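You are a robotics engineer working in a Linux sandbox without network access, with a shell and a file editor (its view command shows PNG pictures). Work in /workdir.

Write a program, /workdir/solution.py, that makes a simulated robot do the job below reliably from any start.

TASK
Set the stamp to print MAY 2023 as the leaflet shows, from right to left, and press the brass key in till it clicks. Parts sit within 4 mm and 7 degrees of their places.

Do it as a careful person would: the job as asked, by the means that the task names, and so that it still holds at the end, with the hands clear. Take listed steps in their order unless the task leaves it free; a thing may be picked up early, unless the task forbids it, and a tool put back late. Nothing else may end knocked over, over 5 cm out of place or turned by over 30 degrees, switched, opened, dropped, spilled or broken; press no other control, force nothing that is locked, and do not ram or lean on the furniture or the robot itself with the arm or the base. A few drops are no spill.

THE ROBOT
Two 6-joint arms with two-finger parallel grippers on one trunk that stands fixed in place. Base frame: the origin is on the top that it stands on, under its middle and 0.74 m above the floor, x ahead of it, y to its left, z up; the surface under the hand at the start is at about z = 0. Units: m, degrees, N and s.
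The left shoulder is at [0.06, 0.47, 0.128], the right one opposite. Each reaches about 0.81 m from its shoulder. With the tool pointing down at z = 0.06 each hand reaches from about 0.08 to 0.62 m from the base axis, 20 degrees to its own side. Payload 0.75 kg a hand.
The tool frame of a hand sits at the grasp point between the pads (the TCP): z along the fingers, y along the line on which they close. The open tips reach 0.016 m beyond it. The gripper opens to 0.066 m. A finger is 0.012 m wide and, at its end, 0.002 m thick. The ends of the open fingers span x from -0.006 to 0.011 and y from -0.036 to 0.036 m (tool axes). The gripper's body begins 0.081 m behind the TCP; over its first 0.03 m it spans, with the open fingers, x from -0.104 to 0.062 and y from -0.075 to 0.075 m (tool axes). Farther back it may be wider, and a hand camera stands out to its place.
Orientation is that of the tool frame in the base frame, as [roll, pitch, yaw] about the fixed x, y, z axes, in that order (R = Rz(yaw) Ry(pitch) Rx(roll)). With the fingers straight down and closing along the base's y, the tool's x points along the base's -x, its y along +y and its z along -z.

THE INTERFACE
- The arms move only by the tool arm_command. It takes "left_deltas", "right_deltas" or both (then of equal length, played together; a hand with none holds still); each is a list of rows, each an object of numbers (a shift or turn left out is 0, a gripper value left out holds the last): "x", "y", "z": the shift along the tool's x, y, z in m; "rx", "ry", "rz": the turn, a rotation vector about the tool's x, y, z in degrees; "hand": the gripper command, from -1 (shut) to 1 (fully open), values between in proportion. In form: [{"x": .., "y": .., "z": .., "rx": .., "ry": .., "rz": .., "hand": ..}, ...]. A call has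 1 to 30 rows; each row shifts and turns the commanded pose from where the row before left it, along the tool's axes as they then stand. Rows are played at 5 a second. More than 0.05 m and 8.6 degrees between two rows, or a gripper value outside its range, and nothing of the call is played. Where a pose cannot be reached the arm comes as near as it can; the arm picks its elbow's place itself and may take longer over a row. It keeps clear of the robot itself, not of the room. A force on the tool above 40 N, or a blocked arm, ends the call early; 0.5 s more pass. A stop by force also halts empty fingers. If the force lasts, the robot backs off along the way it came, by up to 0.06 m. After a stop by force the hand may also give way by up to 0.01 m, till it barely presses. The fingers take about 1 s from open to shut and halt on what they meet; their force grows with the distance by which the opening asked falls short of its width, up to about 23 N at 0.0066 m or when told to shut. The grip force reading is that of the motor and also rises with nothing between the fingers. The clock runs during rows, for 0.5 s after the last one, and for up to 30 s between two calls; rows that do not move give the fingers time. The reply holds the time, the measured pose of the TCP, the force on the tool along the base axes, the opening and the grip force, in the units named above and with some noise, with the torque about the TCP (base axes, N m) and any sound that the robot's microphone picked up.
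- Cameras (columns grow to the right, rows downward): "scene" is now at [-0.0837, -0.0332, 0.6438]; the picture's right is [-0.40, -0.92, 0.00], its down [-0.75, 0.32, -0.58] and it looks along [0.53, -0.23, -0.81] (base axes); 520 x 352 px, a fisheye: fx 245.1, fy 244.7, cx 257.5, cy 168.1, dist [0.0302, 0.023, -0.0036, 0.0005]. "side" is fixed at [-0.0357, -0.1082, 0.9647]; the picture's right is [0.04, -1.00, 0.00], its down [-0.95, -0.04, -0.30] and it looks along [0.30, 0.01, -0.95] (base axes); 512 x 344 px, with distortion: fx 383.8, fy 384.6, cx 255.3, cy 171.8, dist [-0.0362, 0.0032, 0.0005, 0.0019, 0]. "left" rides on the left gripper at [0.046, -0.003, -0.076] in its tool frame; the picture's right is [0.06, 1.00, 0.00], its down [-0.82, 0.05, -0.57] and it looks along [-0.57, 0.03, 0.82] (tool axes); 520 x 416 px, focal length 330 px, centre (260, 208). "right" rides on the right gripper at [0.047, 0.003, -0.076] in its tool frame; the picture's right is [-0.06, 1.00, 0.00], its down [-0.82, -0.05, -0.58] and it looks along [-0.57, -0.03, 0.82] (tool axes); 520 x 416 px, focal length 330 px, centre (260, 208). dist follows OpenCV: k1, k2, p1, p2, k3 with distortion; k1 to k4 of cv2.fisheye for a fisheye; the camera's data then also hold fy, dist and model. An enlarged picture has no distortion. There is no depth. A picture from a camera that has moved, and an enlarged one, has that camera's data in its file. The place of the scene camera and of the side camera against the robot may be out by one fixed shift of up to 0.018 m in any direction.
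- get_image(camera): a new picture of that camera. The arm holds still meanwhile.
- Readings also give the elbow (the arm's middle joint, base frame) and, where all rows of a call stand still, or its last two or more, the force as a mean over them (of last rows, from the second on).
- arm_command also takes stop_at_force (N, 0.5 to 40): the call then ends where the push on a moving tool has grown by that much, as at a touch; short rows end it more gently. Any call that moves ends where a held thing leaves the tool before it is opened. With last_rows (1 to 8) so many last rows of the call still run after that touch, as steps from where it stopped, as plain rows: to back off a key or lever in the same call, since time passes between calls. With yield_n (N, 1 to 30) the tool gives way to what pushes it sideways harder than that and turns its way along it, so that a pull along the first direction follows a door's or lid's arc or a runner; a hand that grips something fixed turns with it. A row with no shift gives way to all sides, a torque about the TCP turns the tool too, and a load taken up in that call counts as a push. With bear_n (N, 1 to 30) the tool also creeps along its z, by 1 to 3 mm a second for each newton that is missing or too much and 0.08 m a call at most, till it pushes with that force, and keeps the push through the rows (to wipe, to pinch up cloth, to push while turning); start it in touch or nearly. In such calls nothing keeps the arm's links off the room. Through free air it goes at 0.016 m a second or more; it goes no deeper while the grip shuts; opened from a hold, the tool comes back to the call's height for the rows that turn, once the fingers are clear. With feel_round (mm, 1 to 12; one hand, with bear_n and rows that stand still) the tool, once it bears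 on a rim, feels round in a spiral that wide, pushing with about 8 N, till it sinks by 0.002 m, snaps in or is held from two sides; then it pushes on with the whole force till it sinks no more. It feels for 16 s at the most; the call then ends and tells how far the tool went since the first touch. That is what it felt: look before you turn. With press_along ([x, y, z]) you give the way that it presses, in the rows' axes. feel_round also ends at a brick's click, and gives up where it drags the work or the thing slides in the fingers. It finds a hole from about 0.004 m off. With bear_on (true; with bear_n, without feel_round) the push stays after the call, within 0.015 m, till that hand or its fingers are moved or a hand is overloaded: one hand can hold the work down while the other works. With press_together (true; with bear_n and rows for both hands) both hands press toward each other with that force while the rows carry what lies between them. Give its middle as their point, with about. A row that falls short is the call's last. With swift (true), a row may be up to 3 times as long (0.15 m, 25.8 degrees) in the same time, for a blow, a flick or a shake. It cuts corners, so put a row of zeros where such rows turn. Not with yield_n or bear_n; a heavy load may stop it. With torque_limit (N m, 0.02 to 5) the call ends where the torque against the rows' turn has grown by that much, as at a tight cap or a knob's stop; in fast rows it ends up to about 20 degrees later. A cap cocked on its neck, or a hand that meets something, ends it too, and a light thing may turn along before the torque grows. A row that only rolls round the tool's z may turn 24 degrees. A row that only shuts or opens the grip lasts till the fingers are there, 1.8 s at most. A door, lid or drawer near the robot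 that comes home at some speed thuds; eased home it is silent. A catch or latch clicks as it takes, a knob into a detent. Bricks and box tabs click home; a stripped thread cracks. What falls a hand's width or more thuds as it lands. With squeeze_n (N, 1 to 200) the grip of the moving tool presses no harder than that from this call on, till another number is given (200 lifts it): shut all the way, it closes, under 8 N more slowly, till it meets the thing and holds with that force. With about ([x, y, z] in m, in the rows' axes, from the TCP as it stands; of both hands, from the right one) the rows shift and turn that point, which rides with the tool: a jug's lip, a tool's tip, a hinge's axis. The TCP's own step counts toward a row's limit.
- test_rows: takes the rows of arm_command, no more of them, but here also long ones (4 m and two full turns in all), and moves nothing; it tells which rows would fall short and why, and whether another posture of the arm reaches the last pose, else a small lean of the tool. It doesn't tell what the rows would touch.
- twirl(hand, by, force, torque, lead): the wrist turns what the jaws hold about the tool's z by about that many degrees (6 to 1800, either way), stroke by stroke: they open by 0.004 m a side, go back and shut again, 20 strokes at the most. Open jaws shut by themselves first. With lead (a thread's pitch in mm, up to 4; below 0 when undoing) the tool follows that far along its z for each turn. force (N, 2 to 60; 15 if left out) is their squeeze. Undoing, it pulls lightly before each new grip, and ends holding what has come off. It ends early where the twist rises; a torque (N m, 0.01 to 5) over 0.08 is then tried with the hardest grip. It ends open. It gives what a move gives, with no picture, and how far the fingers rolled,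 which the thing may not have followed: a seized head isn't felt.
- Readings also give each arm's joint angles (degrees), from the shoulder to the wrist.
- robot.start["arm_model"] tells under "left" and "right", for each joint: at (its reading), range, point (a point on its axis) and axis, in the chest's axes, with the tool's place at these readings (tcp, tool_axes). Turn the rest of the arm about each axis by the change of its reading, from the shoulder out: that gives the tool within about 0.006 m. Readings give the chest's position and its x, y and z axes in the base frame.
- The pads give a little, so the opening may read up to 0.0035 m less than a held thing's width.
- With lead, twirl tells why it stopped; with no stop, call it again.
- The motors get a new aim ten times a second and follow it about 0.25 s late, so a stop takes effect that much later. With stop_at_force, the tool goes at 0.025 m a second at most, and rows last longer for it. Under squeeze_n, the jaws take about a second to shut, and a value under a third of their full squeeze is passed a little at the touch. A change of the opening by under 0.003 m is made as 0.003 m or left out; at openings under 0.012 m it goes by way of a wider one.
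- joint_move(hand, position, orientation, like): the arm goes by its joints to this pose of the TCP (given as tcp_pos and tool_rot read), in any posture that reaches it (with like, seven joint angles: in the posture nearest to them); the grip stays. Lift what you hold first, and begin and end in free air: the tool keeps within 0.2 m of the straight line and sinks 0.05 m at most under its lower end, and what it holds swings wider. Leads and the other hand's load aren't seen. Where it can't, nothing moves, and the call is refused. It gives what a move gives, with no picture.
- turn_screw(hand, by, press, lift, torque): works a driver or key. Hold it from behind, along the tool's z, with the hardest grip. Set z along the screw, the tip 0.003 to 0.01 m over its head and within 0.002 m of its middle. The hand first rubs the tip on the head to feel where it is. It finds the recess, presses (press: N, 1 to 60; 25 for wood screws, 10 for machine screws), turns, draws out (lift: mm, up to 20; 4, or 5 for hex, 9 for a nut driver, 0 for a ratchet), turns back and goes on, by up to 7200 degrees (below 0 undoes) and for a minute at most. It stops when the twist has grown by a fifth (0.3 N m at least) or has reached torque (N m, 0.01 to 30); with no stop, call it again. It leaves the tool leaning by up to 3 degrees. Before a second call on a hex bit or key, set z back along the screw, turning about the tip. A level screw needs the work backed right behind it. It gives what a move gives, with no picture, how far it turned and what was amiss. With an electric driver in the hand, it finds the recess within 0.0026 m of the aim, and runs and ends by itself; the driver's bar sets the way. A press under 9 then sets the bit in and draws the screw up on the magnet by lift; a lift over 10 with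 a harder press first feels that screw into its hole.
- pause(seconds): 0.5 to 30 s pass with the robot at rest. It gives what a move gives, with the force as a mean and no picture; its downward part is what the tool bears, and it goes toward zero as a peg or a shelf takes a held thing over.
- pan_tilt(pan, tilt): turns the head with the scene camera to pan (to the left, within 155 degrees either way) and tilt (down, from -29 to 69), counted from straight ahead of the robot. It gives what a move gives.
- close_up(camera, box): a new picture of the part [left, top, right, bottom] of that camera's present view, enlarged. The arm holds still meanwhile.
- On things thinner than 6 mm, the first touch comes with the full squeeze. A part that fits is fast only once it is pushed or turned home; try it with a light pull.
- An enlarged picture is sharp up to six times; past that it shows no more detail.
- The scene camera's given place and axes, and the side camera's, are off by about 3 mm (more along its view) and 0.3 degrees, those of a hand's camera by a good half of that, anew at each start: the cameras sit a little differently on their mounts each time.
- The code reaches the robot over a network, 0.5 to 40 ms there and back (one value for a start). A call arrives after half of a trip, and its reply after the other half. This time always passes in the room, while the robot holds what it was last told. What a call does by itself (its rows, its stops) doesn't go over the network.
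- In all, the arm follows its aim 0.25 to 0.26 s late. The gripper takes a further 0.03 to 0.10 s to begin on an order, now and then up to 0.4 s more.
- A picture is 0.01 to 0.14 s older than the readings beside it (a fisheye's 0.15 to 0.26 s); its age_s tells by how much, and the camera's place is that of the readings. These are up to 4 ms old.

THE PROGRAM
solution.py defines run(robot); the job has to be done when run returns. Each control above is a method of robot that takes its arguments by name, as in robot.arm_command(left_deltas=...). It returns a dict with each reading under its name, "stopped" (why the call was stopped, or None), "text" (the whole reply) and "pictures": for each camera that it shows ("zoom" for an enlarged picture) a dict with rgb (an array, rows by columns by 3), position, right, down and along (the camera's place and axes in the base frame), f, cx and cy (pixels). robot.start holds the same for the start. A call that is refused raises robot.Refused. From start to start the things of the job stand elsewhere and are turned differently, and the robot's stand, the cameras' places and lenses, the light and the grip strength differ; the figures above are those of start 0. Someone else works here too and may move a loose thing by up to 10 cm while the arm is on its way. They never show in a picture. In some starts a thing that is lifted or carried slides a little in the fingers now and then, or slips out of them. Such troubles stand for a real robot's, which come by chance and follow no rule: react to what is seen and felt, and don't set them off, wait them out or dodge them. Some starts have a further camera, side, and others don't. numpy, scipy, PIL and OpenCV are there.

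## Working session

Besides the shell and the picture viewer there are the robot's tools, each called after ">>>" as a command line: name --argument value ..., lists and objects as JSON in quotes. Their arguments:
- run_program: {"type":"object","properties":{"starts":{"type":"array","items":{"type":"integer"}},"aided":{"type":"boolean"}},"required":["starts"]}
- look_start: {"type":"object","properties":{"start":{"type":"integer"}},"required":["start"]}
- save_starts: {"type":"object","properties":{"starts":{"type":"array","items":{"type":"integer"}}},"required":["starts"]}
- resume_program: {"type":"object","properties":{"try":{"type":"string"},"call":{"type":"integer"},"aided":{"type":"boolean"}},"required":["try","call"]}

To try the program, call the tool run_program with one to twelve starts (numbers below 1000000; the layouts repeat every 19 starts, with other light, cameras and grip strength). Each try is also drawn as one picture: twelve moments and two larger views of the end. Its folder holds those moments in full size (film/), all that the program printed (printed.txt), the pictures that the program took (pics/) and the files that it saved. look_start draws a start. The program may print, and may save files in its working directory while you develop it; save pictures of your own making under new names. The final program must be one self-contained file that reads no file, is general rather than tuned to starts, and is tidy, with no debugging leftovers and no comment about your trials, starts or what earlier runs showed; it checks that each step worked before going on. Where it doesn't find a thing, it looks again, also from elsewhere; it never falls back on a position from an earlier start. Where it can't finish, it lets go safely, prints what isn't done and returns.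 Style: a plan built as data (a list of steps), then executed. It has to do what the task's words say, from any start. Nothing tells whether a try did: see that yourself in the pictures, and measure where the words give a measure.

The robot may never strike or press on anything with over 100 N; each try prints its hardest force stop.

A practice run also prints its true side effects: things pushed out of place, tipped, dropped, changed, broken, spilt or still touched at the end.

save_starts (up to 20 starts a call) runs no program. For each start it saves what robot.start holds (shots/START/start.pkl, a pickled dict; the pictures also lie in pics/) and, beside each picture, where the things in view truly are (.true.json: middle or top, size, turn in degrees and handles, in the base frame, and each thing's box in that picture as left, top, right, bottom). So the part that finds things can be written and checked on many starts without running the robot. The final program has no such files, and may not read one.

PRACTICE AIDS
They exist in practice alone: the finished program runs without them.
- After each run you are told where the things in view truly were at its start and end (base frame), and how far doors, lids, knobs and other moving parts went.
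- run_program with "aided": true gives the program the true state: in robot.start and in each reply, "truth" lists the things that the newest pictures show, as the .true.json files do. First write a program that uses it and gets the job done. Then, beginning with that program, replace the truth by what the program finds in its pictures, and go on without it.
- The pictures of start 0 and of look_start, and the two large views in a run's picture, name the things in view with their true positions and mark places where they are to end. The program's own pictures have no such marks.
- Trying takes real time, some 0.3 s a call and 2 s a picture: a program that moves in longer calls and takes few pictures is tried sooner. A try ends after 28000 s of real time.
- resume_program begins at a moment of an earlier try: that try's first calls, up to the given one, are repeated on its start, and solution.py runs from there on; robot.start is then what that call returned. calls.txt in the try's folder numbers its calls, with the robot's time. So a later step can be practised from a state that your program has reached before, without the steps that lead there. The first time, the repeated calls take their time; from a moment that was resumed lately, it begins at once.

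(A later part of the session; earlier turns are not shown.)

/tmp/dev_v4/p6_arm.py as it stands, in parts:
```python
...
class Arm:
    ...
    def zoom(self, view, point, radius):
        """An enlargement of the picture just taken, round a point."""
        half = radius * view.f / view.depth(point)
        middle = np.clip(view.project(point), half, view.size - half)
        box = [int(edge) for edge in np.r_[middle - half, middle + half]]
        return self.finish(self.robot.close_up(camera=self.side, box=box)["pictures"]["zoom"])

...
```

>>> run_program --starts '[2007,2008,2009,2010,2011,2012]'

```text
start 2007: the program ran to its end; ended at 764 s after 645 calls; force stops 0; side effects: none; picture: runs/056_start2007/film.png
truly, at the start (base frame, m): letter m block middle [0.363, -0.073, 0.027], turned 50.0 degrees; letter a block middle [0.396, -0.024, 0.027], turned -48.0 degrees; letter y block middle [0.373, -0.156, 0.027], turned 102.0 degrees; blank spacer middle [0.321, -0.15, 0.025], turned -25.0 degrees; figure two block middle [0.377, -0.326, 0.013], turned 64.0 degrees; figure zero block middle [0.236, -0.321, 0.013], turned 42.0 degrees; figure two block middle [0.225, 0.199, 0.027], turned 141.0 degrees; figure three block middle [0.32, -0.322, 0.013], turned -67.0 degrees; locking key middle [0.18, -0.195, 0.007], turned -7.0 degrees; type holder middle [0.3, -0.025, 0.03], turned -90.0 degrees; typesetting slate middle [0.33, -0.025, 0.011], turned -90.0 degrees; figure four block middle [0.33, 0.21, 0.027], turned -92.0 degrees; letter u block middle [0.27, 0.21, 0.027], turned -87.0 degrees; letter n block middle [0.33, -0.205, 0.027], turned -91.0 degrees; letter j block middle [0.39, -0.205, 0.027], turned -89.0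 degrees; stamp leaflet middle [0.589, -0.041, 0.133], turned -97.0 degrees
truly, at the end (base frame, m): letter m block middle [0.301, -0.081, 0.047], turned -90.0 degrees; letter a block middle [0.301, -0.062, 0.047], turned -90.0 degrees; letter y block middle [0.301, -0.045, 0.047], turned -90.0 degrees; blank spacer middle [0.3, -0.032, 0.045], turned -90.0 degrees; figure two block middle [0.3, 0.007, 0.047], turned -90.0 degrees; figure zero block middle [0.3, -0.007, 0.047], turned -90.0 degrees; figure two block middle [0.3, -0.021, 0.047], turned -90.0 degrees; figure three block middle [0.3, 0.02, 0.047], turned -90.0 degrees; locking key middle [0.3, 0.035, 0.045], turned 90.0 degrees; letter u block middle [0.27, 0.21, 0.027], turned -87.0 degrees; figure four block middle [0.33, 0.21, 0.027], turned -92.0 degrees; letter n block middle [0.33, -0.205, 0.027], turned -91.0 degrees; red ink pad lid middle [0.175, 0.647, 0.008], turned -73.0 degrees; letter j block middle [0.39, -0.205, 0.027], turned -89.0 degrees; ink pad block middle [0.26, 0.722, 0.013], turned -90.0 degrees; blue ink pad lid middle [0.175, 0.722, 0.008], turned -88.0 degrees
The key does not click; turning it over
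The stamp is set to MAY 2023 and locked.

start 2008: the program ran to its end; ended at 739 s after 602 calls; force stops 0; side effects: none; picture: runs/056_start2008/film.png
truly, at the start (base frame, m): letter m block middle [0.274, -0.121, 0.027], turned 6.0 degrees; letter a block middle [0.137, 0.235, 0.027], turned 169.0 degrees; letter y block middle [0.307, -0.241, 0.027], turned 102.0 degrees; blank spacer middle [0.09, -0.077, 0.005], turned -173.0 degrees; figure two block middle [0.089, -0.203, 0.013], turned 173.0 degrees; figure zero block middle [0.149, -0.321, 0.007], turned -59.0 degrees; figure two block middle [0.209, 0.083, 0.027], turned -169.0 degrees; figure three block middle [0.174, -0.124, 0.027], turned 116.0 degrees; locking key middle [0.13, -0.131, 0.021], turned 76.0 degrees; cloth middle [0.336, 0.725, 0.019], its own corners [[0.415, 0.715, 0.001], [0.371, 0.634, 0.003], [0.228, 0.659, 0.022], [0.36, 0.782, 0.003]], 23% lying open; figure four block middle [0.23, 0.21, 0.027], turned -92.0 degrees; letter j block middle [0.29, -0.205, 0.027], turned -89.0 degrees; letter n block middle [0.23, -0.205, 0.027], turned -91.0 degrees; letter u block middle [0.17, 0.21, 0.027], turned -87.0 degrees; ink pad block middle [0.16, 0.722, 0.013], turned -90.0 degrees; red ink pad lid middle [0.075, 0.647, 0.008], turned -73.0 degrees
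truly, at the end (base frame, m): letter m block middle [0.2, -0.082, 0.047], turned -90.0 degrees; letter a block middle [0.2, -0.062, 0.047], turned -90.0 degrees; letter y block middle [0.2, -0.045, 0.047], turned -90.0 degrees; blank spacer middle [0.2, -0.033, 0.045], turned 90.0 degrees; figure two block middle [0.2, -0.021, 0.047], turned -90.0 degrees; figure zero block middle [0.2, -0.007, 0.047], turned 90.0 degrees; figure two block middle [0.2, 0.007, 0.047], turned -90.0 degrees; figure three block middle [0.2, 0.02, 0.047], turned -90.0 degrees; locking key middle [0.2, 0.034, 0.045], turned -90.0 degrees; figure four block middle [0.23, 0.21, 0.027], turned -92.0 degrees; letter j block middle [0.29, -0.205, 0.027], turned -89.0 degrees; letter n block middle [0.23, -0.205, 0.027], turned -91.0 degrees; letter u block middle [0.17, 0.21, 0.027], turned -87.0 degrees; cloth middle [0.336, 0.725, 0.019], its own corners [[0.415, 0.715, 0.001], [0.371, 0.634, 0.003], [0.228, 0.659, 0.022], [0.36, 0.782, 0.003]], 23% lying open; red ink pad lid middle [0.075, 0.647, 0.008], turned -73.0 degrees; ink pad block middle [0.16, 0.722, 0.013], turned -90.0 degrees
The stamp is set to MAY 2023 and locked.

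start 2009: the program ran to its end; ended at 1305 s after 1041 calls; force stops 0; side effects: none; picture: runs/056_start2009/film.png
truly, at the start (base frame, m): letter m block middle [0.301, -0.086, 0.027], turned 62.0 degrees; letter a block middle [0.375, -0.2, 0.01], turned 113.0 degrees; letter y block middle [0.088, -0.039, 0.008], turned 119.0 degrees; blank spacer middle [0.272, 0.027, 0.025], turned 97.0 degrees; figure two block middle [0.278, -0.362, 0.007], turned 110.0 degrees; figure zero block middle [0.361, -0.153, 0.007], turned 146.0 degrees; figure two block middle [0.104, 0.107, 0.007], turned -84.0 degrees; figure three block middle [0.378, 0.082, 0.01], turned 96.0 degrees; locking key middle [0.193, -0.387, 0.007], turned -17.0 degrees; cloth middle [0.336, 0.675, 0.019], its own corners [[0.415, 0.665, 0.001], [0.371, 0.584, 0.003], [0.228, 0.609, 0.022], [0.36, 0.732, 0.003]], 23% lying open; letter j block middle [0.29, -0.255, 0.027], turned -89.0 degrees; letter n block middle [0.23, -0.255, 0.027], turned -91.0 degrees; ink pad block middle [0.16, 0.672, 0.013], turned -90.0 degrees; figure four block middle [0.23, 0.16, 0.027], turned -92.0 degrees; red ink pad lid middle [0.075, 0.597, 0.008], turned -73.0 degrees; stamp leaflet middle [0.498, -0.089, 0.133], turned -87.0 degrees
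truly, at the end (base frame, m): letter m block middle [0.201, -0.131, 0.047], turned -90.0 degrees; letter a block middle [0.201, -0.112, 0.047], turned -90.0 degrees; letter y block middle [0.2, -0.095, 0.047], turned -90.0 degrees; blank spacer middle [0.201, -0.082, 0.045], turned -90.0 degrees; figure two block middle [0.201, -0.071, 0.047], turned -90.0 degrees; figure zero block middle [0.201, -0.057, 0.047], turned -90.0 degrees; figure two block middle [0.201, -0.043, 0.047], turned -90.0 degrees; figure three block middle [0.201, -0.03, 0.047], turned -90.0 degrees; locking key middle [0.2, -0.015, 0.045], turned -90.0 degrees; letter j block middle [0.29, -0.255, 0.027], turned -89.0 degrees; letter n block middle [0.23, -0.255, 0.027], turned -91.0 degrees; cloth middle [0.336, 0.675, 0.019], its own corners [[0.415, 0.665, 0.001], [0.371, 0.584, 0.003], [0.228, 0.609, 0.022], [0.36, 0.732, 0.003]], 23% lying open; red ink pad lid middle [0.075, 0.597, 0.008], turned -73.0 degrees; ink pad block middle [0.16, 0.672, 0.013], turned -90.0 degrees; figure four block middle [0.23, 0.16, 0.027], turned -92.0 degrees; letter u block middle [0.17, 0.16, 0.027], turned -87.0 degrees
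the 0 is not where it was; looking again
The key does not click; turning it over
the right arm was stopped: stopped in row 6 (right hand): the held thing left the tool; the commanded pose is now the measured one; looking again
The stamp is set to MAY 2023 and locked.

start 2010: the program ran to its end; ended at 850 s after 685 calls; force stops 0; side effects: none; picture: runs/056_start2010/film.png
truly, at the start (base frame, m): letter m block middle [0.2, 0.128, 0.013], turned -25.0 degrees; letter a block middle [0.249, 0.265, 0.009], turned -73.0 degrees; letter y block middle [0.234, 0.023, 0.027], turned 56.0 degrees; blank spacer middle [0.389, 0.184, 0.025], turned -135.0 degrees; figure two block middle [0.43, -0.117, 0.027], turned 19.0 degrees; figure zero block middle [0.387, -0.267, 0.027], turned 160.0 degrees; figure two block middle [0.277, -0.134, 0.027], turned 165.0 degrees; figure three block middle [0.241, 0.068, 0.027], turned -142.0 degrees; locking key middle [0.434, -0.066, 0.021], turned -4.0 degrees; figure four block middle [0.33, 0.21, 0.027], turned -92.0 degrees; letter u block middle [0.27, 0.21, 0.027], turned -88.0 degrees; letter n block middle [0.33, -0.205, 0.027], turned -91.0 degrees; type holder middle [0.3, -0.025, 0.03], turned -90.0 degrees; letter j block middle [0.39, -0.205, 0.027], turned -89.0 degrees; typesetting slate middle [0.33, -0.025, 0.011], turned -90.0 degrees; stamp leaflet middle [0.589, 0.0, 0.133], turned -86.0 degrees
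truly, at the end (base frame, m): letter m block middle [0.3, -0.082, 0.047], turned -90.0 degrees; letter a block middle [0.3, -0.062, 0.047], turned -90.0 degrees; letter y block middle [0.3, -0.045, 0.047], turned -90.0 degrees; blank spacer middle [0.3, -0.033, 0.045], turned 90.0 degrees; figure two block middle [0.3, 0.007, 0.047], turned -90.0 degrees; figure zero block middle [0.3, -0.007, 0.047], turned 90.0 degrees; figure two block middle [0.3, -0.021, 0.047], turned -90.0 degrees; figure three block middle [0.3, 0.02, 0.047], turned -90.0 degrees; locking key middle [0.3, 0.034, 0.045], turned -90.0 degrees; letter u block middle [0.27, 0.21, 0.027], turned -88.0 degrees; letter n block middle [0.33, -0.205, 0.027], turned -91.0 degrees; figure four block middle [0.33, 0.21, 0.027], turned -92.0 degrees; red ink pad lid middle [0.175, 0.647, 0.008], turned -73.0 degrees; letter j block middle [0.39, -0.205, 0.027], turned -89.0 degrees; ink pad block middle [0.26, 0.722, 0.013], turned -90.0 degrees; blue ink pad lid middle [0.175, 0.722, 0.008], turned -88.0 degrees
the key is not where it was; looking again
The key does not click; turning it over
The stamp is set to MAY 2023 and locked.

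start 2011: the program ran to its end; ended at 1012 s after 842 calls; force stops 0; side effects: none; picture: runs/056_start2011/film.png
truly, at the start (base frame, m): letter m block middle [0.2, -0.153, 0.027], turned -54.0 degrees; letter a block middle [0.306, 0.018, 0.027], turned 89.0 degrees; letter y block middle [0.13, 0.011, 0.027], turned -125.0 degrees; blank spacer middle [0.362, -0.035, 0.005], turned 143.0 degrees; figure two block middle [0.085, -0.308, 0.007], turned 97.0 degrees; figure zero block middle [0.245, 0.054, 0.027], turned -61.0 degrees; figure two block middle [0.304, -0.084, 0.027], turned 141.0 degrees; figure three block middle [0.371, -0.215, 0.006], turned 79.0 degrees; locking key middle [0.294, -0.263, 0.021], turned -20.0 degrees; cloth middle [0.336, 0.725, 0.019], its own corners [[0.415, 0.715, 0.001], [0.371, 0.634, 0.003], [0.228, 0.659, 0.022], [0.36, 0.782, 0.003]], 23% lying open; figure four block middle [0.23, 0.21, 0.027], turned -92.0 degrees; letter j block middle [0.29, -0.205, 0.027], turned -89.0 degrees; letter n block middle [0.23, -0.205, 0.027], turned -91.0 degrees; letter u block middle [0.17, 0.21, 0.027], turned -87.0 degrees; ink pad block middle [0.16, 0.722, 0.013], turned -90.0 degrees; red ink pad lid middle [0.075, 0.647, 0.008], turned -73.0 degrees
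truly, at the end (base frame, m): letter m block middle [0.2, -0.081, 0.047], turned -90.0 degrees; letter a block middle [0.2, -0.062, 0.047], turned -90.0 degrees; letter y block middle [0.2, -0.045, 0.047], turned -90.0 degrees; blank spacer middle [0.2, -0.032, 0.045], turned 90.0 degrees; figure two block middle [0.2, 0.007, 0.047], turned -90.0 degrees; figure zero block middle [0.2, -0.007, 0.047], turned 90.0 degrees; figure two block middle [0.2, -0.021, 0.047], turned -90.0 degrees; figure three block middle [0.2, 0.02, 0.047], turned -90.0 degrees; locking key middle [0.2, 0.034, 0.045], turned 90.0 degrees; figure four block middle [0.23, 0.21, 0.027], turned -92.0 degrees; letter j block middle [0.29, -0.205, 0.027], turned -89.0 degrees; letter n block middle [0.23, -0.205, 0.027], turned -91.0 degrees; letter u block middle [0.17, 0.21, 0.027], turned -87.0 degrees; cloth middle [0.336, 0.725, 0.019], its own corners [[0.415, 0.715, 0.001], [0.371, 0.634, 0.003], [0.228, 0.659, 0.022], [0.36, 0.782, 0.003]], 23% lying open; red ink pad lid middle [0.075, 0.647, 0.008], turned -73.0 degrees; ink pad block middle [0.16, 0.722, 0.013], turned -90.0 degrees
the 2 is not where it was; looking again
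The key does not click; turning it over
The stamp is set to MAY 2023 and locked.

start 2012: the program ran to its end; ended at 1133 s after 909 calls; force stops 0; side effects: none; picture: runs/056_start2012/film.png
truly, at the start (base frame, m): letter m block middle [0.3, 0.041, 0.027], turned -180.0 degrees; letter a block middle [0.093, -0.021, 0.01], turned 82.0 degrees; letter y block middle [0.353, -0.082, 0.01], turned -174.0 degrees; blank spacer middle [0.275, -0.005, 0.025], turned 25.0 degrees; figure two block middle [0.19, -0.32, 0.01], turned 105.0 degrees; figure zero block middle [0.375, -0.187, 0.01], turned 82.0 degrees; figure two block middle [0.16, -0.149, 0.027], turned -48.0 degrees; figure three block middle [0.184, -0.222, 0.027], turned -141.0 degrees; locking key middle [0.128, -0.287, 0.021], turned -102.0 degrees; letter j block middle [0.29, -0.205, 0.027], turned -89.0 degrees; cloth middle [0.336, 0.725, 0.019], its own corners [[0.416, 0.715, 0.001], [0.372, 0.634, 0.003], [0.228, 0.659, 0.022], [0.361, 0.782, 0.003]], 23% lying open; letter n block middle [0.23, -0.205, 0.027], turned -91.0 degrees; figure four block middle [0.23, 0.21, 0.027], turned -92.0 degrees; letter u block middle [0.17, 0.21, 0.027], turned -88.0 degrees; ink pad block middle [0.16, 0.722, 0.013], turned -90.0 degrees; red ink pad lid middle [0.075, 0.647, 0.008], turned -73.0 degrees
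truly, at the end (base frame, m): letter m block middle [0.2, -0.082, 0.047], turned -90.0 degrees; letter a block middle [0.199, -0.062, 0.047], turned -90.0 degrees; letter y block middle [0.2, -0.045, 0.047], turned -90.0 degrees; blank spacer middle [0.199, -0.033, 0.045], turned -90.0 degrees; figure two block middle [0.2, 0.007, 0.047], turned -90.0 degrees; figure zero block middle [0.2, -0.007, 0.047], turned -90.0 degrees; figure two block middle [0.2, -0.021, 0.047], turned -90.0 degrees; figure three block middle [0.2, 0.02, 0.047], turned -90.0 degrees; locking key middle [0.2, 0.034, 0.045], turned 90.0 degrees; figure four block middle [0.23, 0.21, 0.027], turned -92.0 degrees; letter j block middle [0.29, -0.205, 0.027], turned -89.0 degrees; letter n block middle [0.23, -0.205, 0.027], turned -91.0 degrees; letter u block middle [0.17, 0.21, 0.027], turned -88.0 degrees; cloth middle [0.336, 0.725, 0.019], its own corners [[0.416, 0.715, 0.001], [0.372, 0.634, 0.003], [0.228, 0.659, 0.022], [0.361, 0.782, 0.003]], 23% lying open; red ink pad lid middle [0.075, 0.647, 0.008], turned -73.0 degrees; ink pad block middle [0.16, 0.722, 0.013], turned -90.0 degrees
the M is not where it was; looking again
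The key does not click; turning it over
The stamp is set to MAY 2023 and locked.
```

>>> run_program --starts '[2013,2014,2015,2016,2017,2018,2019]'

```text
start 2013: the program ran to its end; ended at 845 s after 687 calls; force stops 0; side effects: none; picture: runs/057_start2013/film.png
truly, at the start (base frame, m): letter m block middle [0.413, 0.129, 0.027], turned -58.0 degrees; letter a block middle [0.379, 0.09, 0.027], turned 107.0 degrees; letter y block middle [0.286, -0.13, 0.027], turned -88.0 degrees; blank spacer middle [0.226, -0.062, 0.025], turned -67.0 degrees; figure two block middle [0.364, 0.043, 0.027], turned -20.0 degrees; figure zero block middle [0.191, -0.296, 0.013], turned 49.0 degrees; figure two block middle [0.266, 0.098, 0.027], turned 96.0 degrees; figure three block middle [0.187, 0.108, 0.006], turned 131.0 degrees; locking key middle [0.203, -0.174, 0.01], turned -177.0 degrees; letter n block middle [0.33, -0.205, 0.027], turned -91.0 degrees; letter j block middle [0.39, -0.205, 0.027], turned -89.0 degrees; type holder middle [0.3, -0.025, 0.03], turned -90.0 degrees; figure four block middle [0.33, 0.21, 0.027], turned -92.0 degrees; letter u block middle [0.27, 0.21, 0.027], turned -88.0 degrees; typesetting slate middle [0.33, -0.025, 0.011], turned -90.0 degrees; stamp leaflet middle [0.6, 0.004, 0.133], turned -86.0 degrees
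truly, at the end (base frame, m): letter m block middle [0.299, -0.081, 0.047], turned -90.0 degrees; letter a block middle [0.299, -0.062, 0.047], turned -90.0 degrees; letter y block middle [0.3, -0.045, 0.047], turned -90.0 degrees; blank spacer middle [0.3, -0.032, 0.045], turned 90.0 degrees; figure two block middle [0.3, -0.021, 0.047], turned -90.0 degrees; figure zero block middle [0.3, -0.007, 0.047], turned -90.0 degrees; figure two block middle [0.3, 0.007, 0.047], turned -90.0 degrees; figure three block middle [0.3, 0.02, 0.047], turned -90.0 degrees; locking key middle [0.3, 0.034, 0.045], turned -90.0 degrees; letter u block middle [0.27, 0.21, 0.027], turned -88.0 degrees; figure four block middle [0.33, 0.21, 0.027], turned -92.0 degrees; letter n block middle [0.33, -0.205, 0.027], turned -91.0 degrees; red ink pad lid middle [0.175, 0.647, 0.008], turned -73.0 degrees; letter j block middle [0.39, -0.205, 0.027], turned -89.0 degrees; ink pad block middle [0.26, 0.722, 0.013], turned -90.0 degrees; blue ink pad lid middle [0.175, 0.722, 0.008], turned -88.0 degrees
The key does not click; turning it over
The stamp is set to MAY 2023 and locked.

start 2014: the program ran to its end; ended at 649 s after 517 calls; force stops 0; side effects: none; picture: runs/057_start2014/film.png
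truly, at the start (base frame, m): letter m block middle [0.233, 0.006, 0.027], turned -63.0 degrees; letter a block middle [0.369, 0.053, 0.027], turned 33.0 degrees; letter y block middle [0.253, -0.071, 0.027], turned 169.0 degrees; blank spacer middle [0.456, -0.035, 0.005], turned -33.0 degrees; figure two block middle [0.428, 0.118, 0.027], turned -134.0 degrees; figure zero block middle [0.279, -0.386, 0.013], turned -94.0 degrees; figure two block middle [0.186, 0.097, 0.013], turned 53.0 degrees; figure three block middle [0.391, -0.068, 0.027], turned 161.0 degrees; locking key middle [0.451, -0.21, 0.007], turned -179.0 degrees; figure four block middle [0.33, 0.16, 0.027], turned -92.0 degrees; letter u block middle [0.27, 0.16, 0.027], turned -88.0 degrees; type holder middle [0.3, -0.075, 0.03], turned -90.0 degrees; typesetting slate middle [0.33, -0.075, 0.011], turned -90.0 degrees; letter n block middle [0.33, -0.255, 0.027], turned -91.0 degrees; letter j block middle [0.39, -0.255, 0.027], turned -89.0 degrees; stamp leaflet middle [0.605, -0.064, 0.133], turned -89.0 degrees
truly, at the end (base frame, m): letter m block middle [0.3, -0.131, 0.047], turned -90.0 degrees; letter a block middle [0.3, -0.112, 0.047], turned -90.0 degrees; letter y block middle [0.3, -0.095, 0.047], turned -90.0 degrees; blank spacer middle [0.3, -0.082, 0.045], turned 90.0 degrees; figure two block middle [0.3, -0.043, 0.047], turned -90.0 degrees; figure zero block middle [0.3, -0.057, 0.047], turned -90.0 degrees; figure two block middle [0.3, -0.071, 0.047], turned -90.0 degrees; figure three block middle [0.3, -0.03, 0.047], turned -90.0 degrees; locking key middle [0.3, -0.016, 0.045], turned 90.0 degrees; letter n block middle [0.33, -0.255, 0.027], turned -91.0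 degrees; red ink pad lid middle [0.175, 0.597, 0.008], turned -73.0 degrees; letter j block middle [0.39, -0.255, 0.027], turned -89.0 degrees; ink pad block middle [0.26, 0.672, 0.013], turned -90.0 degrees; blue ink pad lid middle [0.175, 0.672, 0.008], turned -88.0 degrees; letter u block middle [0.27, 0.16, 0.027], turned -88.0 degrees; cloth middle [0.436, 0.675, 0.019], its own corners [[0.516, 0.665, 0.001], [0.472, 0.584, 0.003], [0.328, 0.609, 0.022], [0.461, 0.732, 0.003]], 23% lying open
The stamp is set to MAY 2023 and locked.

start 2015: the program ran to its end; ended at 614 s after 520 calls; force stops 0; side effects: none; picture: runs/057_start2015/film.png
truly, at the start (base frame, m): letter m block middle [0.329, 0.049, 0.027], turned -128.0 degrees; letter a block middle [0.158, -0.142, 0.027], turned -30.0 degrees; letter y block middle [0.121, -0.17, 0.027], turned 22.0 degrees; blank spacer middle [0.315, 0.152, 0.025], turned -7.0 degrees; figure two block middle [0.219, 0.122, 0.027], turned -84.0 degrees; figure zero block middle [0.082, 0.061, 0.007], turned 40.0 degrees; figure two block middle [0.248, 0.066, 0.027], turned 158.0 degrees; figure three block middle [0.284, 0.123, 0.027], turned 69.0 degrees; locking key middle [0.259, -0.312, 0.01], turned -87.0 degrees; stamp leaflet middle [0.458, -0.037, 0.133], turned -89.0 degrees; letter j block middle [0.29, -0.205, 0.027], turned -89.0 degrees; letter n block middle [0.23, -0.205, 0.027], turned -91.0 degrees; type holder middle [0.2, -0.025, 0.03], turned -90.0 degrees; typesetting slate middle [0.23, -0.025, 0.011], turned -90.0 degrees; figure four block middle [0.23, 0.21, 0.027], turned -92.0 degrees; letter u block middle [0.17, 0.21, 0.027], turned -88.0 degrees
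truly, at the end (base frame, m): letter m block middle [0.2, -0.082, 0.047], turned -90.0 degrees; letter a block middle [0.2, -0.062, 0.047], turned -90.0 degrees; letter y block middle [0.2, -0.045, 0.047], turned -90.0 degrees; blank spacer middle [0.201, -0.033, 0.045], turned 90.0 degrees; figure two block middle [0.201, -0.021, 0.047], turned -90.0 degrees; figure zero block middle [0.201, -0.007, 0.047], turned 90.0 degrees; figure two block middle [0.201, 0.007, 0.047], turned -90.0 degrees; figure three block middle [0.201, 0.02, 0.047], turned -90.0 degrees; locking key middle [0.2, 0.034, 0.045], turned -90.0 degrees; letter j block middle [0.29, -0.205, 0.027], turned -89.0 degrees; figure four block middle [0.23, 0.21, 0.027], turned -92.0 degrees; letter n block middle [0.23, -0.205, 0.027], turned -91.0 degrees; letter u block middle [0.17, 0.21, 0.027], turned -88.0 degrees; cloth middle [0.336, 0.725, 0.019], its own corners [[0.416, 0.715, 0.001], [0.372, 0.634, 0.003], [0.228, 0.659, 0.022], [0.361, 0.782, 0.003]], 23% lying open; ink pad block middle [0.16, 0.722, 0.013], turned -90.0 degrees
The stamp is set to MAY 2023 and locked.

start 2016: the program ran to its end; ended at 952 s after 752 calls; force stops 0; side effects: none; picture: runs/057_start2016/film.png
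truly, at the start (base frame, m): letter m block middle [0.365, -0.089, 0.027], turned -43.0 degrees; letter a block middle [0.19, 0.232, 0.009], turned -80.0 degrees; letter y block middle [0.398, -0.051, 0.027], turned -171.0 degrees; blank spacer middle [0.266, 0.262, 0.005], turned 177.0 degrees; figure two block middle [0.189, -0.126, 0.013], turned 41.0 degrees; figure zero block middle [0.433, 0.027, 0.027], turned 161.0 degrees; figure two block middle [0.254, -0.117, 0.027], turned -75.0 degrees; figure three block middle [0.222, -0.188, 0.027], turned 67.0 degrees; locking key middle [0.308, -0.126, 0.021], turned -61.0 degrees; type holder middle [0.3, -0.025, 0.03], turned -90.0 degrees; typesetting slate middle [0.33, -0.025, 0.011], turned -90.0 degrees; letter u block middle [0.27, 0.21, 0.027], turned -87.0 degrees; figure four block middle [0.33, 0.21, 0.027], turned -92.0 degrees; letter n block middle [0.33, -0.205, 0.027], turned -91.0 degrees; letter j block middle [0.39, -0.205, 0.027], turned -89.0 degrees; stamp leaflet middle [0.598, 0.012, 0.133], turned -91.0 degrees
truly, at the end (base frame, m): letter m block middle [0.3, -0.081, 0.047], turned -90.0 degrees; letter a block middle [0.3, -0.062, 0.047], turned -90.0 degrees; letter y block middle [0.3, -0.045, 0.047], turned -90.0 degrees; blank spacer middle [0.3, -0.032, 0.045], turned -90.0 degrees; figure two block middle [0.3, 0.007, 0.047], turned -90.0 degrees; figure zero block middle [0.3, -0.007, 0.047], turned 90.0 degrees; figure two block middle [0.3, -0.021, 0.047], turned -90.0 degrees; figure three block middle [0.3, 0.02, 0.047], turned -90.0 degrees; locking key middle [0.3, 0.034, 0.045], turned 90.0 degrees; letter u block middle [0.27, 0.21, 0.027], turned -87.0 degrees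; figure four block middle [0.33, 0.21, 0.027], turned -92.0 degrees; red ink pad lid middle [0.175, 0.647, 0.008], turned -73.0 degrees; letter n block middle [0.33, -0.205, 0.027], turned -91.0 degrees; letter j block middle [0.39, -0.205, 0.027], turned -89.0 degrees; ink pad block middle [0.26, 0.722, 0.013], turned -90.0 degrees; blue ink pad lid middle [0.175, 0.722, 0.008], turned -88.0 degrees
the A is not where it was; looking again
The key does not click; turning it over
The stamp is set to MAY 2023 and locked.

start 2017: the program ran to its end; ended at 876 s after 700 calls; force stops 0; side effects: none; picture: runs/057_start2017/film.png
truly, at the start (base frame, m): letter m block middle [0.202, -0.08, 0.013], turned 156.0 degrees; letter a block middle [0.424, 0.168, 0.027], turned 141.0 degrees; letter y block middle [0.432, 0.001, 0.027], turned -129.0 degrees; blank spacer middle [0.408, -0.11, 0.025], turned -17.0 degrees; figure two block middle [0.319, -0.323, 0.013], turned -123.0 degrees; figure zero block middle [0.379, 0.01, 0.027], turned -17.0 degrees; figure two block middle [0.379, -0.047, 0.027], turned 81.0 degrees; figure three block middle [0.465, -0.193, 0.01], turned -70.0 degrees; locking key middle [0.222, -0.205, 0.021], turned 154.0 degrees; letter n block middle [0.33, -0.205, 0.027], turned -91.0 degrees; letter j block middle [0.39, -0.205, 0.027], turned -89.0 degrees; figure four block middle [0.33, 0.21, 0.027], turned -92.0 degrees; cloth middle [0.436, 0.725, 0.019], its own corners [[0.515, 0.715, 0.001], [0.471, 0.634, 0.003], [0.328, 0.66, 0.022], [0.46, 0.782, 0.003]], 23% lying open; letter u block middle [0.27, 0.21, 0.027], turned -87.0 degrees; type holder middle [0.3, -0.025, 0.03], turned -90.0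 degrees; red ink pad lid middle [0.175, 0.647, 0.008], turned -73.0 degrees
truly, at the end (base frame, m): letter m block middle [0.3, -0.082, 0.047], turned -90.0 degrees; letter a block middle [0.3, -0.062, 0.047], turned -90.0 degrees; letter y block middle [0.3, -0.045, 0.047], turned -90.0 degrees; blank spacer middle [0.3, -0.032, 0.045], turned -90.0 degrees; figure two block middle [0.3, 0.007, 0.047], turned -90.0 degrees; figure zero block middle [0.3, -0.007, 0.047], turned -90.0 degrees; figure two block middle [0.3, -0.021, 0.047], turned -90.0 degrees; figure three block middle [0.3, 0.02, 0.047], turned -90.0 degrees; locking key middle [0.3, 0.034, 0.045], turned -90.0 degrees; letter u block middle [0.27, 0.21, 0.027], turned -87.0 degrees; figure four block middle [0.33, 0.21, 0.027], turned -92.0 degrees; letter n block middle [0.33, -0.205, 0.027], turned -91.0 degrees; red ink pad lid middle [0.175, 0.647, 0.008], turned -73.0 degrees; letter j block middle [0.39, -0.205, 0.027], turned -89.0 degrees; ink pad block middle [0.26, 0.722, 0.013], turned -90.0 degrees; blue ink pad lid middle [0.175, 0.722, 0.008], turned -88.0 degrees
The key does not click; turning it over
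The stamp is set to MAY 2023 and locked.

start 2018: the program ran to its end; ended at 817 s after 682 calls; force stops 0; side effects: none; picture: runs/057_start2018/film.png
truly, at the start (base frame, m): letter m block middle [0.096, -0.048, 0.027], turned 137.0 degrees; letter a block middle [0.282, -0.141, 0.027], turned 53.0 degrees; letter y block middle [0.225, -0.264, 0.027], turned -57.0 degrees; blank spacer middle [0.083, -0.095, 0.025], turned -136.0 degrees; figure two block middle [0.254, -0.09, 0.027], turned -176.0 degrees; figure zero block middle [0.251, -0.016, 0.027], turned 24.0 degrees; figure two block middle [0.274, 0.029, 0.027], turned 8.0 degrees; figure three block middle [0.215, 0.016, 0.027], turned -46.0 degrees; locking key middle [0.308, -0.191, 0.011], turned -10.0 degrees; stamp leaflet middle [0.452, -0.059, 0.133], turned -93.0 degrees; type holder middle [0.15, -0.025, 0.03], turned -90.0 degrees; typesetting slate middle [0.18, -0.025, 0.011], turned -90.0 degrees; figure four block middle [0.18, 0.21, 0.027], turned -92.0 degrees; letter j block middle [0.24, -0.205, 0.027], turned -89.0 degrees; letter n block middle [0.18, -0.205, 0.027], turned -91.0 degrees; letter u block middle [0.12, 0.21, 0.027], turned -88.0 degrees
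truly, at the end (base frame, m): letter m block middle [0.15, -0.081, 0.047], turned -90.0 degrees; letter a block middle [0.15, -0.061, 0.047], turned -90.0 degrees; letter y block middle [0.15, -0.044, 0.047], turned -90.0 degrees; blank spacer middle [0.15, -0.031, 0.045], turned 90.0 degrees; figure two block middle [0.15, -0.02, 0.047], turned -90.0 degrees; figure zero block middle [0.15, -0.006, 0.047], turned 90.0 degrees; figure two block middle [0.15, 0.008, 0.047], turned -90.0 degrees; figure three block middle [0.15, 0.021, 0.047], turned -90.0 degrees; locking key middle [0.15, 0.035, 0.045], turned 90.0 degrees; letter j block middle [0.24, -0.205, 0.027], turned -89.0 degrees; figure four block middle [0.18, 0.21, 0.027], turned -92.0 degrees; letter n block middle [0.18, -0.205, 0.027], turned -91.0 degrees; letter u block middle [0.12, 0.21, 0.027], turned -88.0 degrees; cloth middle [0.286, 0.725, 0.019], its own corners [[0.366, 0.715, 0.001], [0.322, 0.634, 0.003], [0.178, 0.659, 0.022], [0.311, 0.782, 0.003]], 23% lying open; red ink pad lid middle [0.025, 0.647, 0.008], turned -73.0 degrees; ink pad block middle [0.11, 0.722, 0.013], turned -90.0 degrees
The key does not click; turning it over
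The stamp is set to MAY 2023 and locked.

start 2019: the program ran to its end; ended at 860 s after 711 calls; force stops 0; side effects: none; picture: runs/057_start2019/film.png
truly, at the start (base frame, m): letter m block middle [0.189, -0.028, 0.01], turned 77.0 degrees; letter a block middle [0.396, 0.132, 0.027], turned 97.0 degrees; letter y block middle [0.227, -0.228, 0.027], turned 174.0 degrees; blank spacer middle [0.39, -0.088, 0.025], turned 174.0 degrees; figure two block middle [0.432, -0.033, 0.027], turned 154.0 degrees; figure zero block middle [0.432, -0.139, 0.027], turned 174.0 degrees; figure two block middle [0.266, 0.054, 0.027], turned -107.0 degrees; figure three block middle [0.207, -0.285, 0.013], turned -57.0 degrees; locking key middle [0.269, -0.385, 0.007], turned 5.0 degrees; type holder middle [0.3, -0.075, 0.03], turned -90.0 degrees; letter n block middle [0.33, -0.255, 0.027], turned -91.0 degrees; letter j block middle [0.39, -0.255, 0.027], turned -89.0 degrees; typesetting slate middle [0.33, -0.075, 0.011], turned -90.0 degrees; letter u block middle [0.27, 0.16, 0.027], turned -88.0 degrees; figure four block middle [0.33, 0.16, 0.027], turned -92.0 degrees; stamp leaflet middle [0.569, -0.063, 0.133], turned -90.0 degrees
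truly, at the end (base frame, m): letter m block middle [0.3, -0.131, 0.047], turned -90.0 degrees; letter a block middle [0.3, -0.111, 0.047], turned -90.0 degrees; letter y block middle [0.3, -0.094, 0.047], turned -90.0 degrees; blank spacer middle [0.3, -0.082, 0.045], turned 90.0 degrees; figure two block middle [0.3, -0.042, 0.047], turned -90.0 degrees; figure zero block middle [0.3, -0.056, 0.047], turned -90.0 degrees; figure two block middle [0.3, -0.07, 0.047], turned -90.0 degrees; figure three block middle [0.3, -0.029, 0.047], turned -90.0 degrees; locking key middle [0.3, -0.015, 0.045], turned 90.0 degrees; letter n block middle [0.33, -0.255, 0.027], turned -91.0 degrees; red ink pad lid middle [0.175, 0.597, 0.008], turned -73.0 degrees; letter j block middle [0.39, -0.255, 0.027], turned -89.0 degrees; ink pad block middle [0.26, 0.672, 0.013], turned -90.0 degrees; blue ink pad lid middle [0.175, 0.672, 0.008], turned -88.0 degrees; letter u block middle [0.27, 0.16, 0.027], turned -88.0 degrees; figure four block middle [0.33, 0.16, 0.027], turned -92.0 degrees
The key does not click; turning it over
The stamp is set to MAY 2023 and locked.
```

View /workdir/runs/057_start2014/film.png

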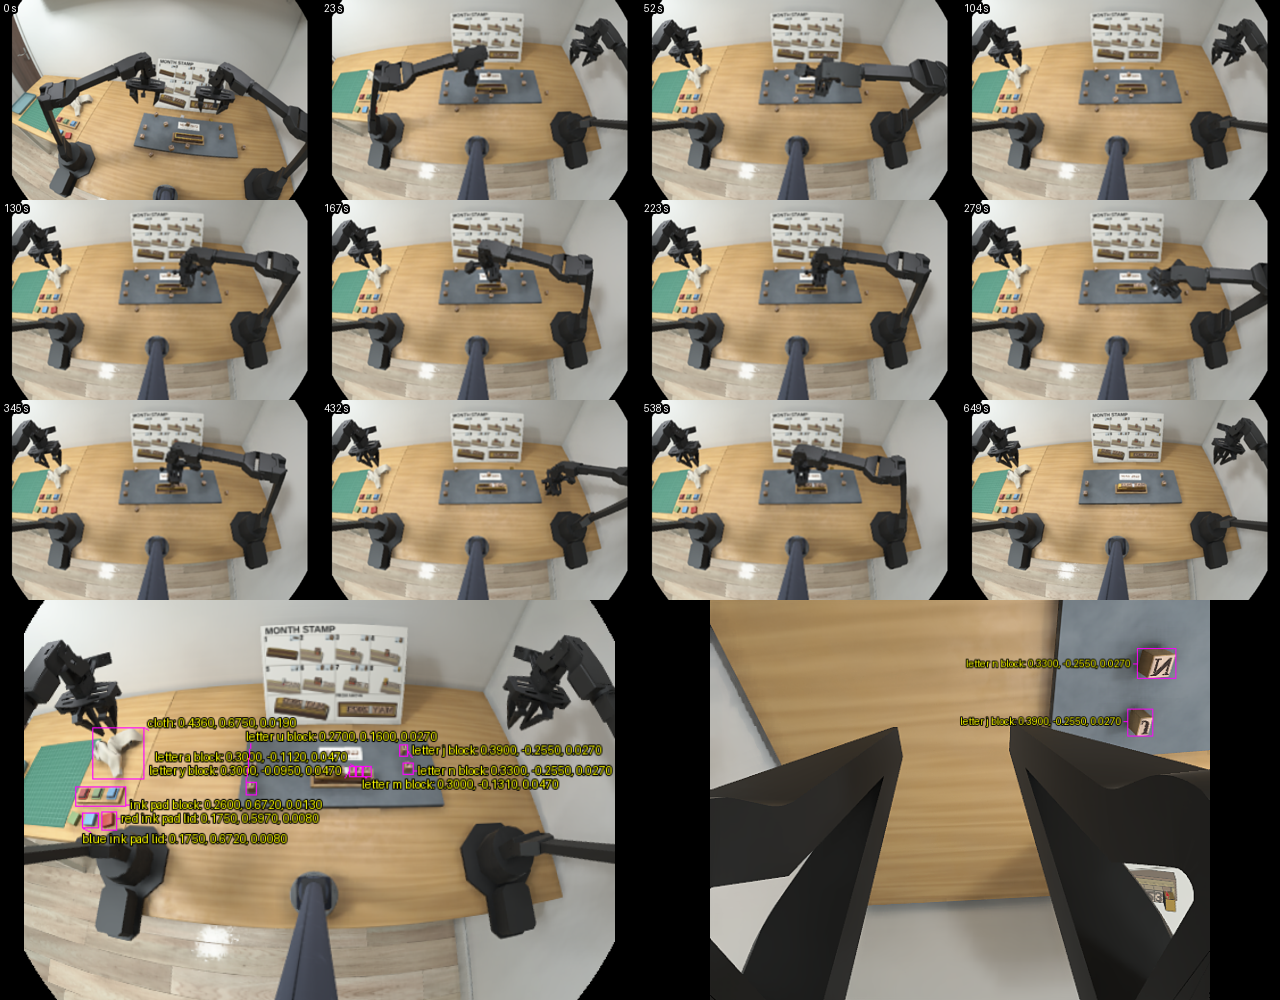

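```bash
cd /workdir; md5sum solution.py runs/05[567]_*/solution.py | cut -c1-32 | sort | uniq -c; echo "turned key over: $(grep -l 'turning it over' runs/05[567]_*/printed.txt | wc -l)"; echo "slips:"; grep -lE 'left the tool|slipped' runs/05[567]_*/printed.txt; echo "put back / stopped:"; grep -lE 'Putting back|^Stopped' runs/05[567]_*/printed.txt; echo "leftovers:"; grep -nE "truth|pickle|[^_]open\(|imwrite|dbg" solution.py; tail -28 solution.py
```

```text
     20 8fabf867bf70b052da87e5a845e15e17
turned key over: 13
slips:
runs/055_start2003/printed.txt
runs/056_start2009/printed.txt
put back / stopped:
leftovers:
def between_pads(T):
    """The pose of a part in the tip frame as the shutting fingers leave it: midway and square between them."""
    return squared(shifted(T, -T[1, 3] * Y), Y)


PLAN = [
    ("find the holder", Job.find_bench),
    ("calibrate the left hand", Job.calibrate, "left"),
    ("calibrate the right hand", Job.calibrate, "right"),
    ("find the parts", Job.find_parts),
    *((f"set the {name}", Job.fill_row, count) for count, name in enumerate(ROW, 1)),
    ("press the key in", Job.lock),
    ("leave the spare blocks as they stood", Job.tidy),
    ("take the hands away", Job.finish),
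]


def run(robot):
    job = Job(robot)
    for number, (title, step, *arguments) in enumerate(PLAN):
        try:
            step(job, *arguments)
        except Exception as trouble:        # whatever went wrong, the hands are to be left empty and clear
            print(f"Stopped: {trouble}. Not done: {', '.join(title for title, *_ in PLAN[number:])}.")
            with contextlib.suppress(Failure, Setback):
                job.finish()
            return
    print("The stamp is set to MAY 2023 and locked.")
```

```bash
cd /workdir/runs/057_start2014; python3 - <<'E'
import cv2,glob,os,numpy as np
F=sorted(glob.glob('pics/*zoom.png'),key=lambda f:int(os.path.basename(f).split('_')[0]))[-8:]
ims=[cv2.resize(cv2.imread(f),(380,380)) for f in F]
cv2.imwrite('/tmp/m.png',np.vstack([np.hstack(ims[:4]),np.hstack(ims[4:])]))
E
```

```text
(no output)
```

View /tmp/m.png

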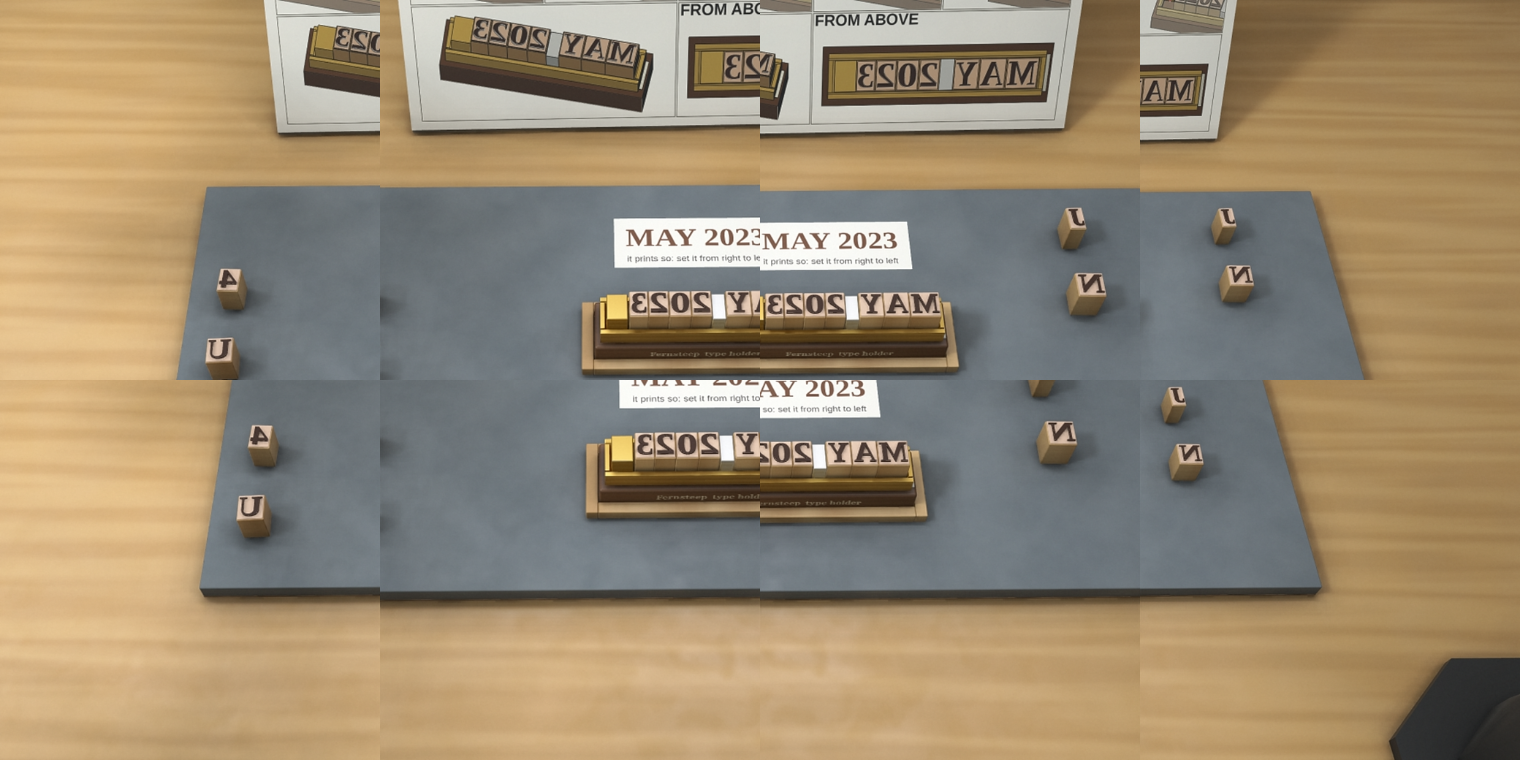

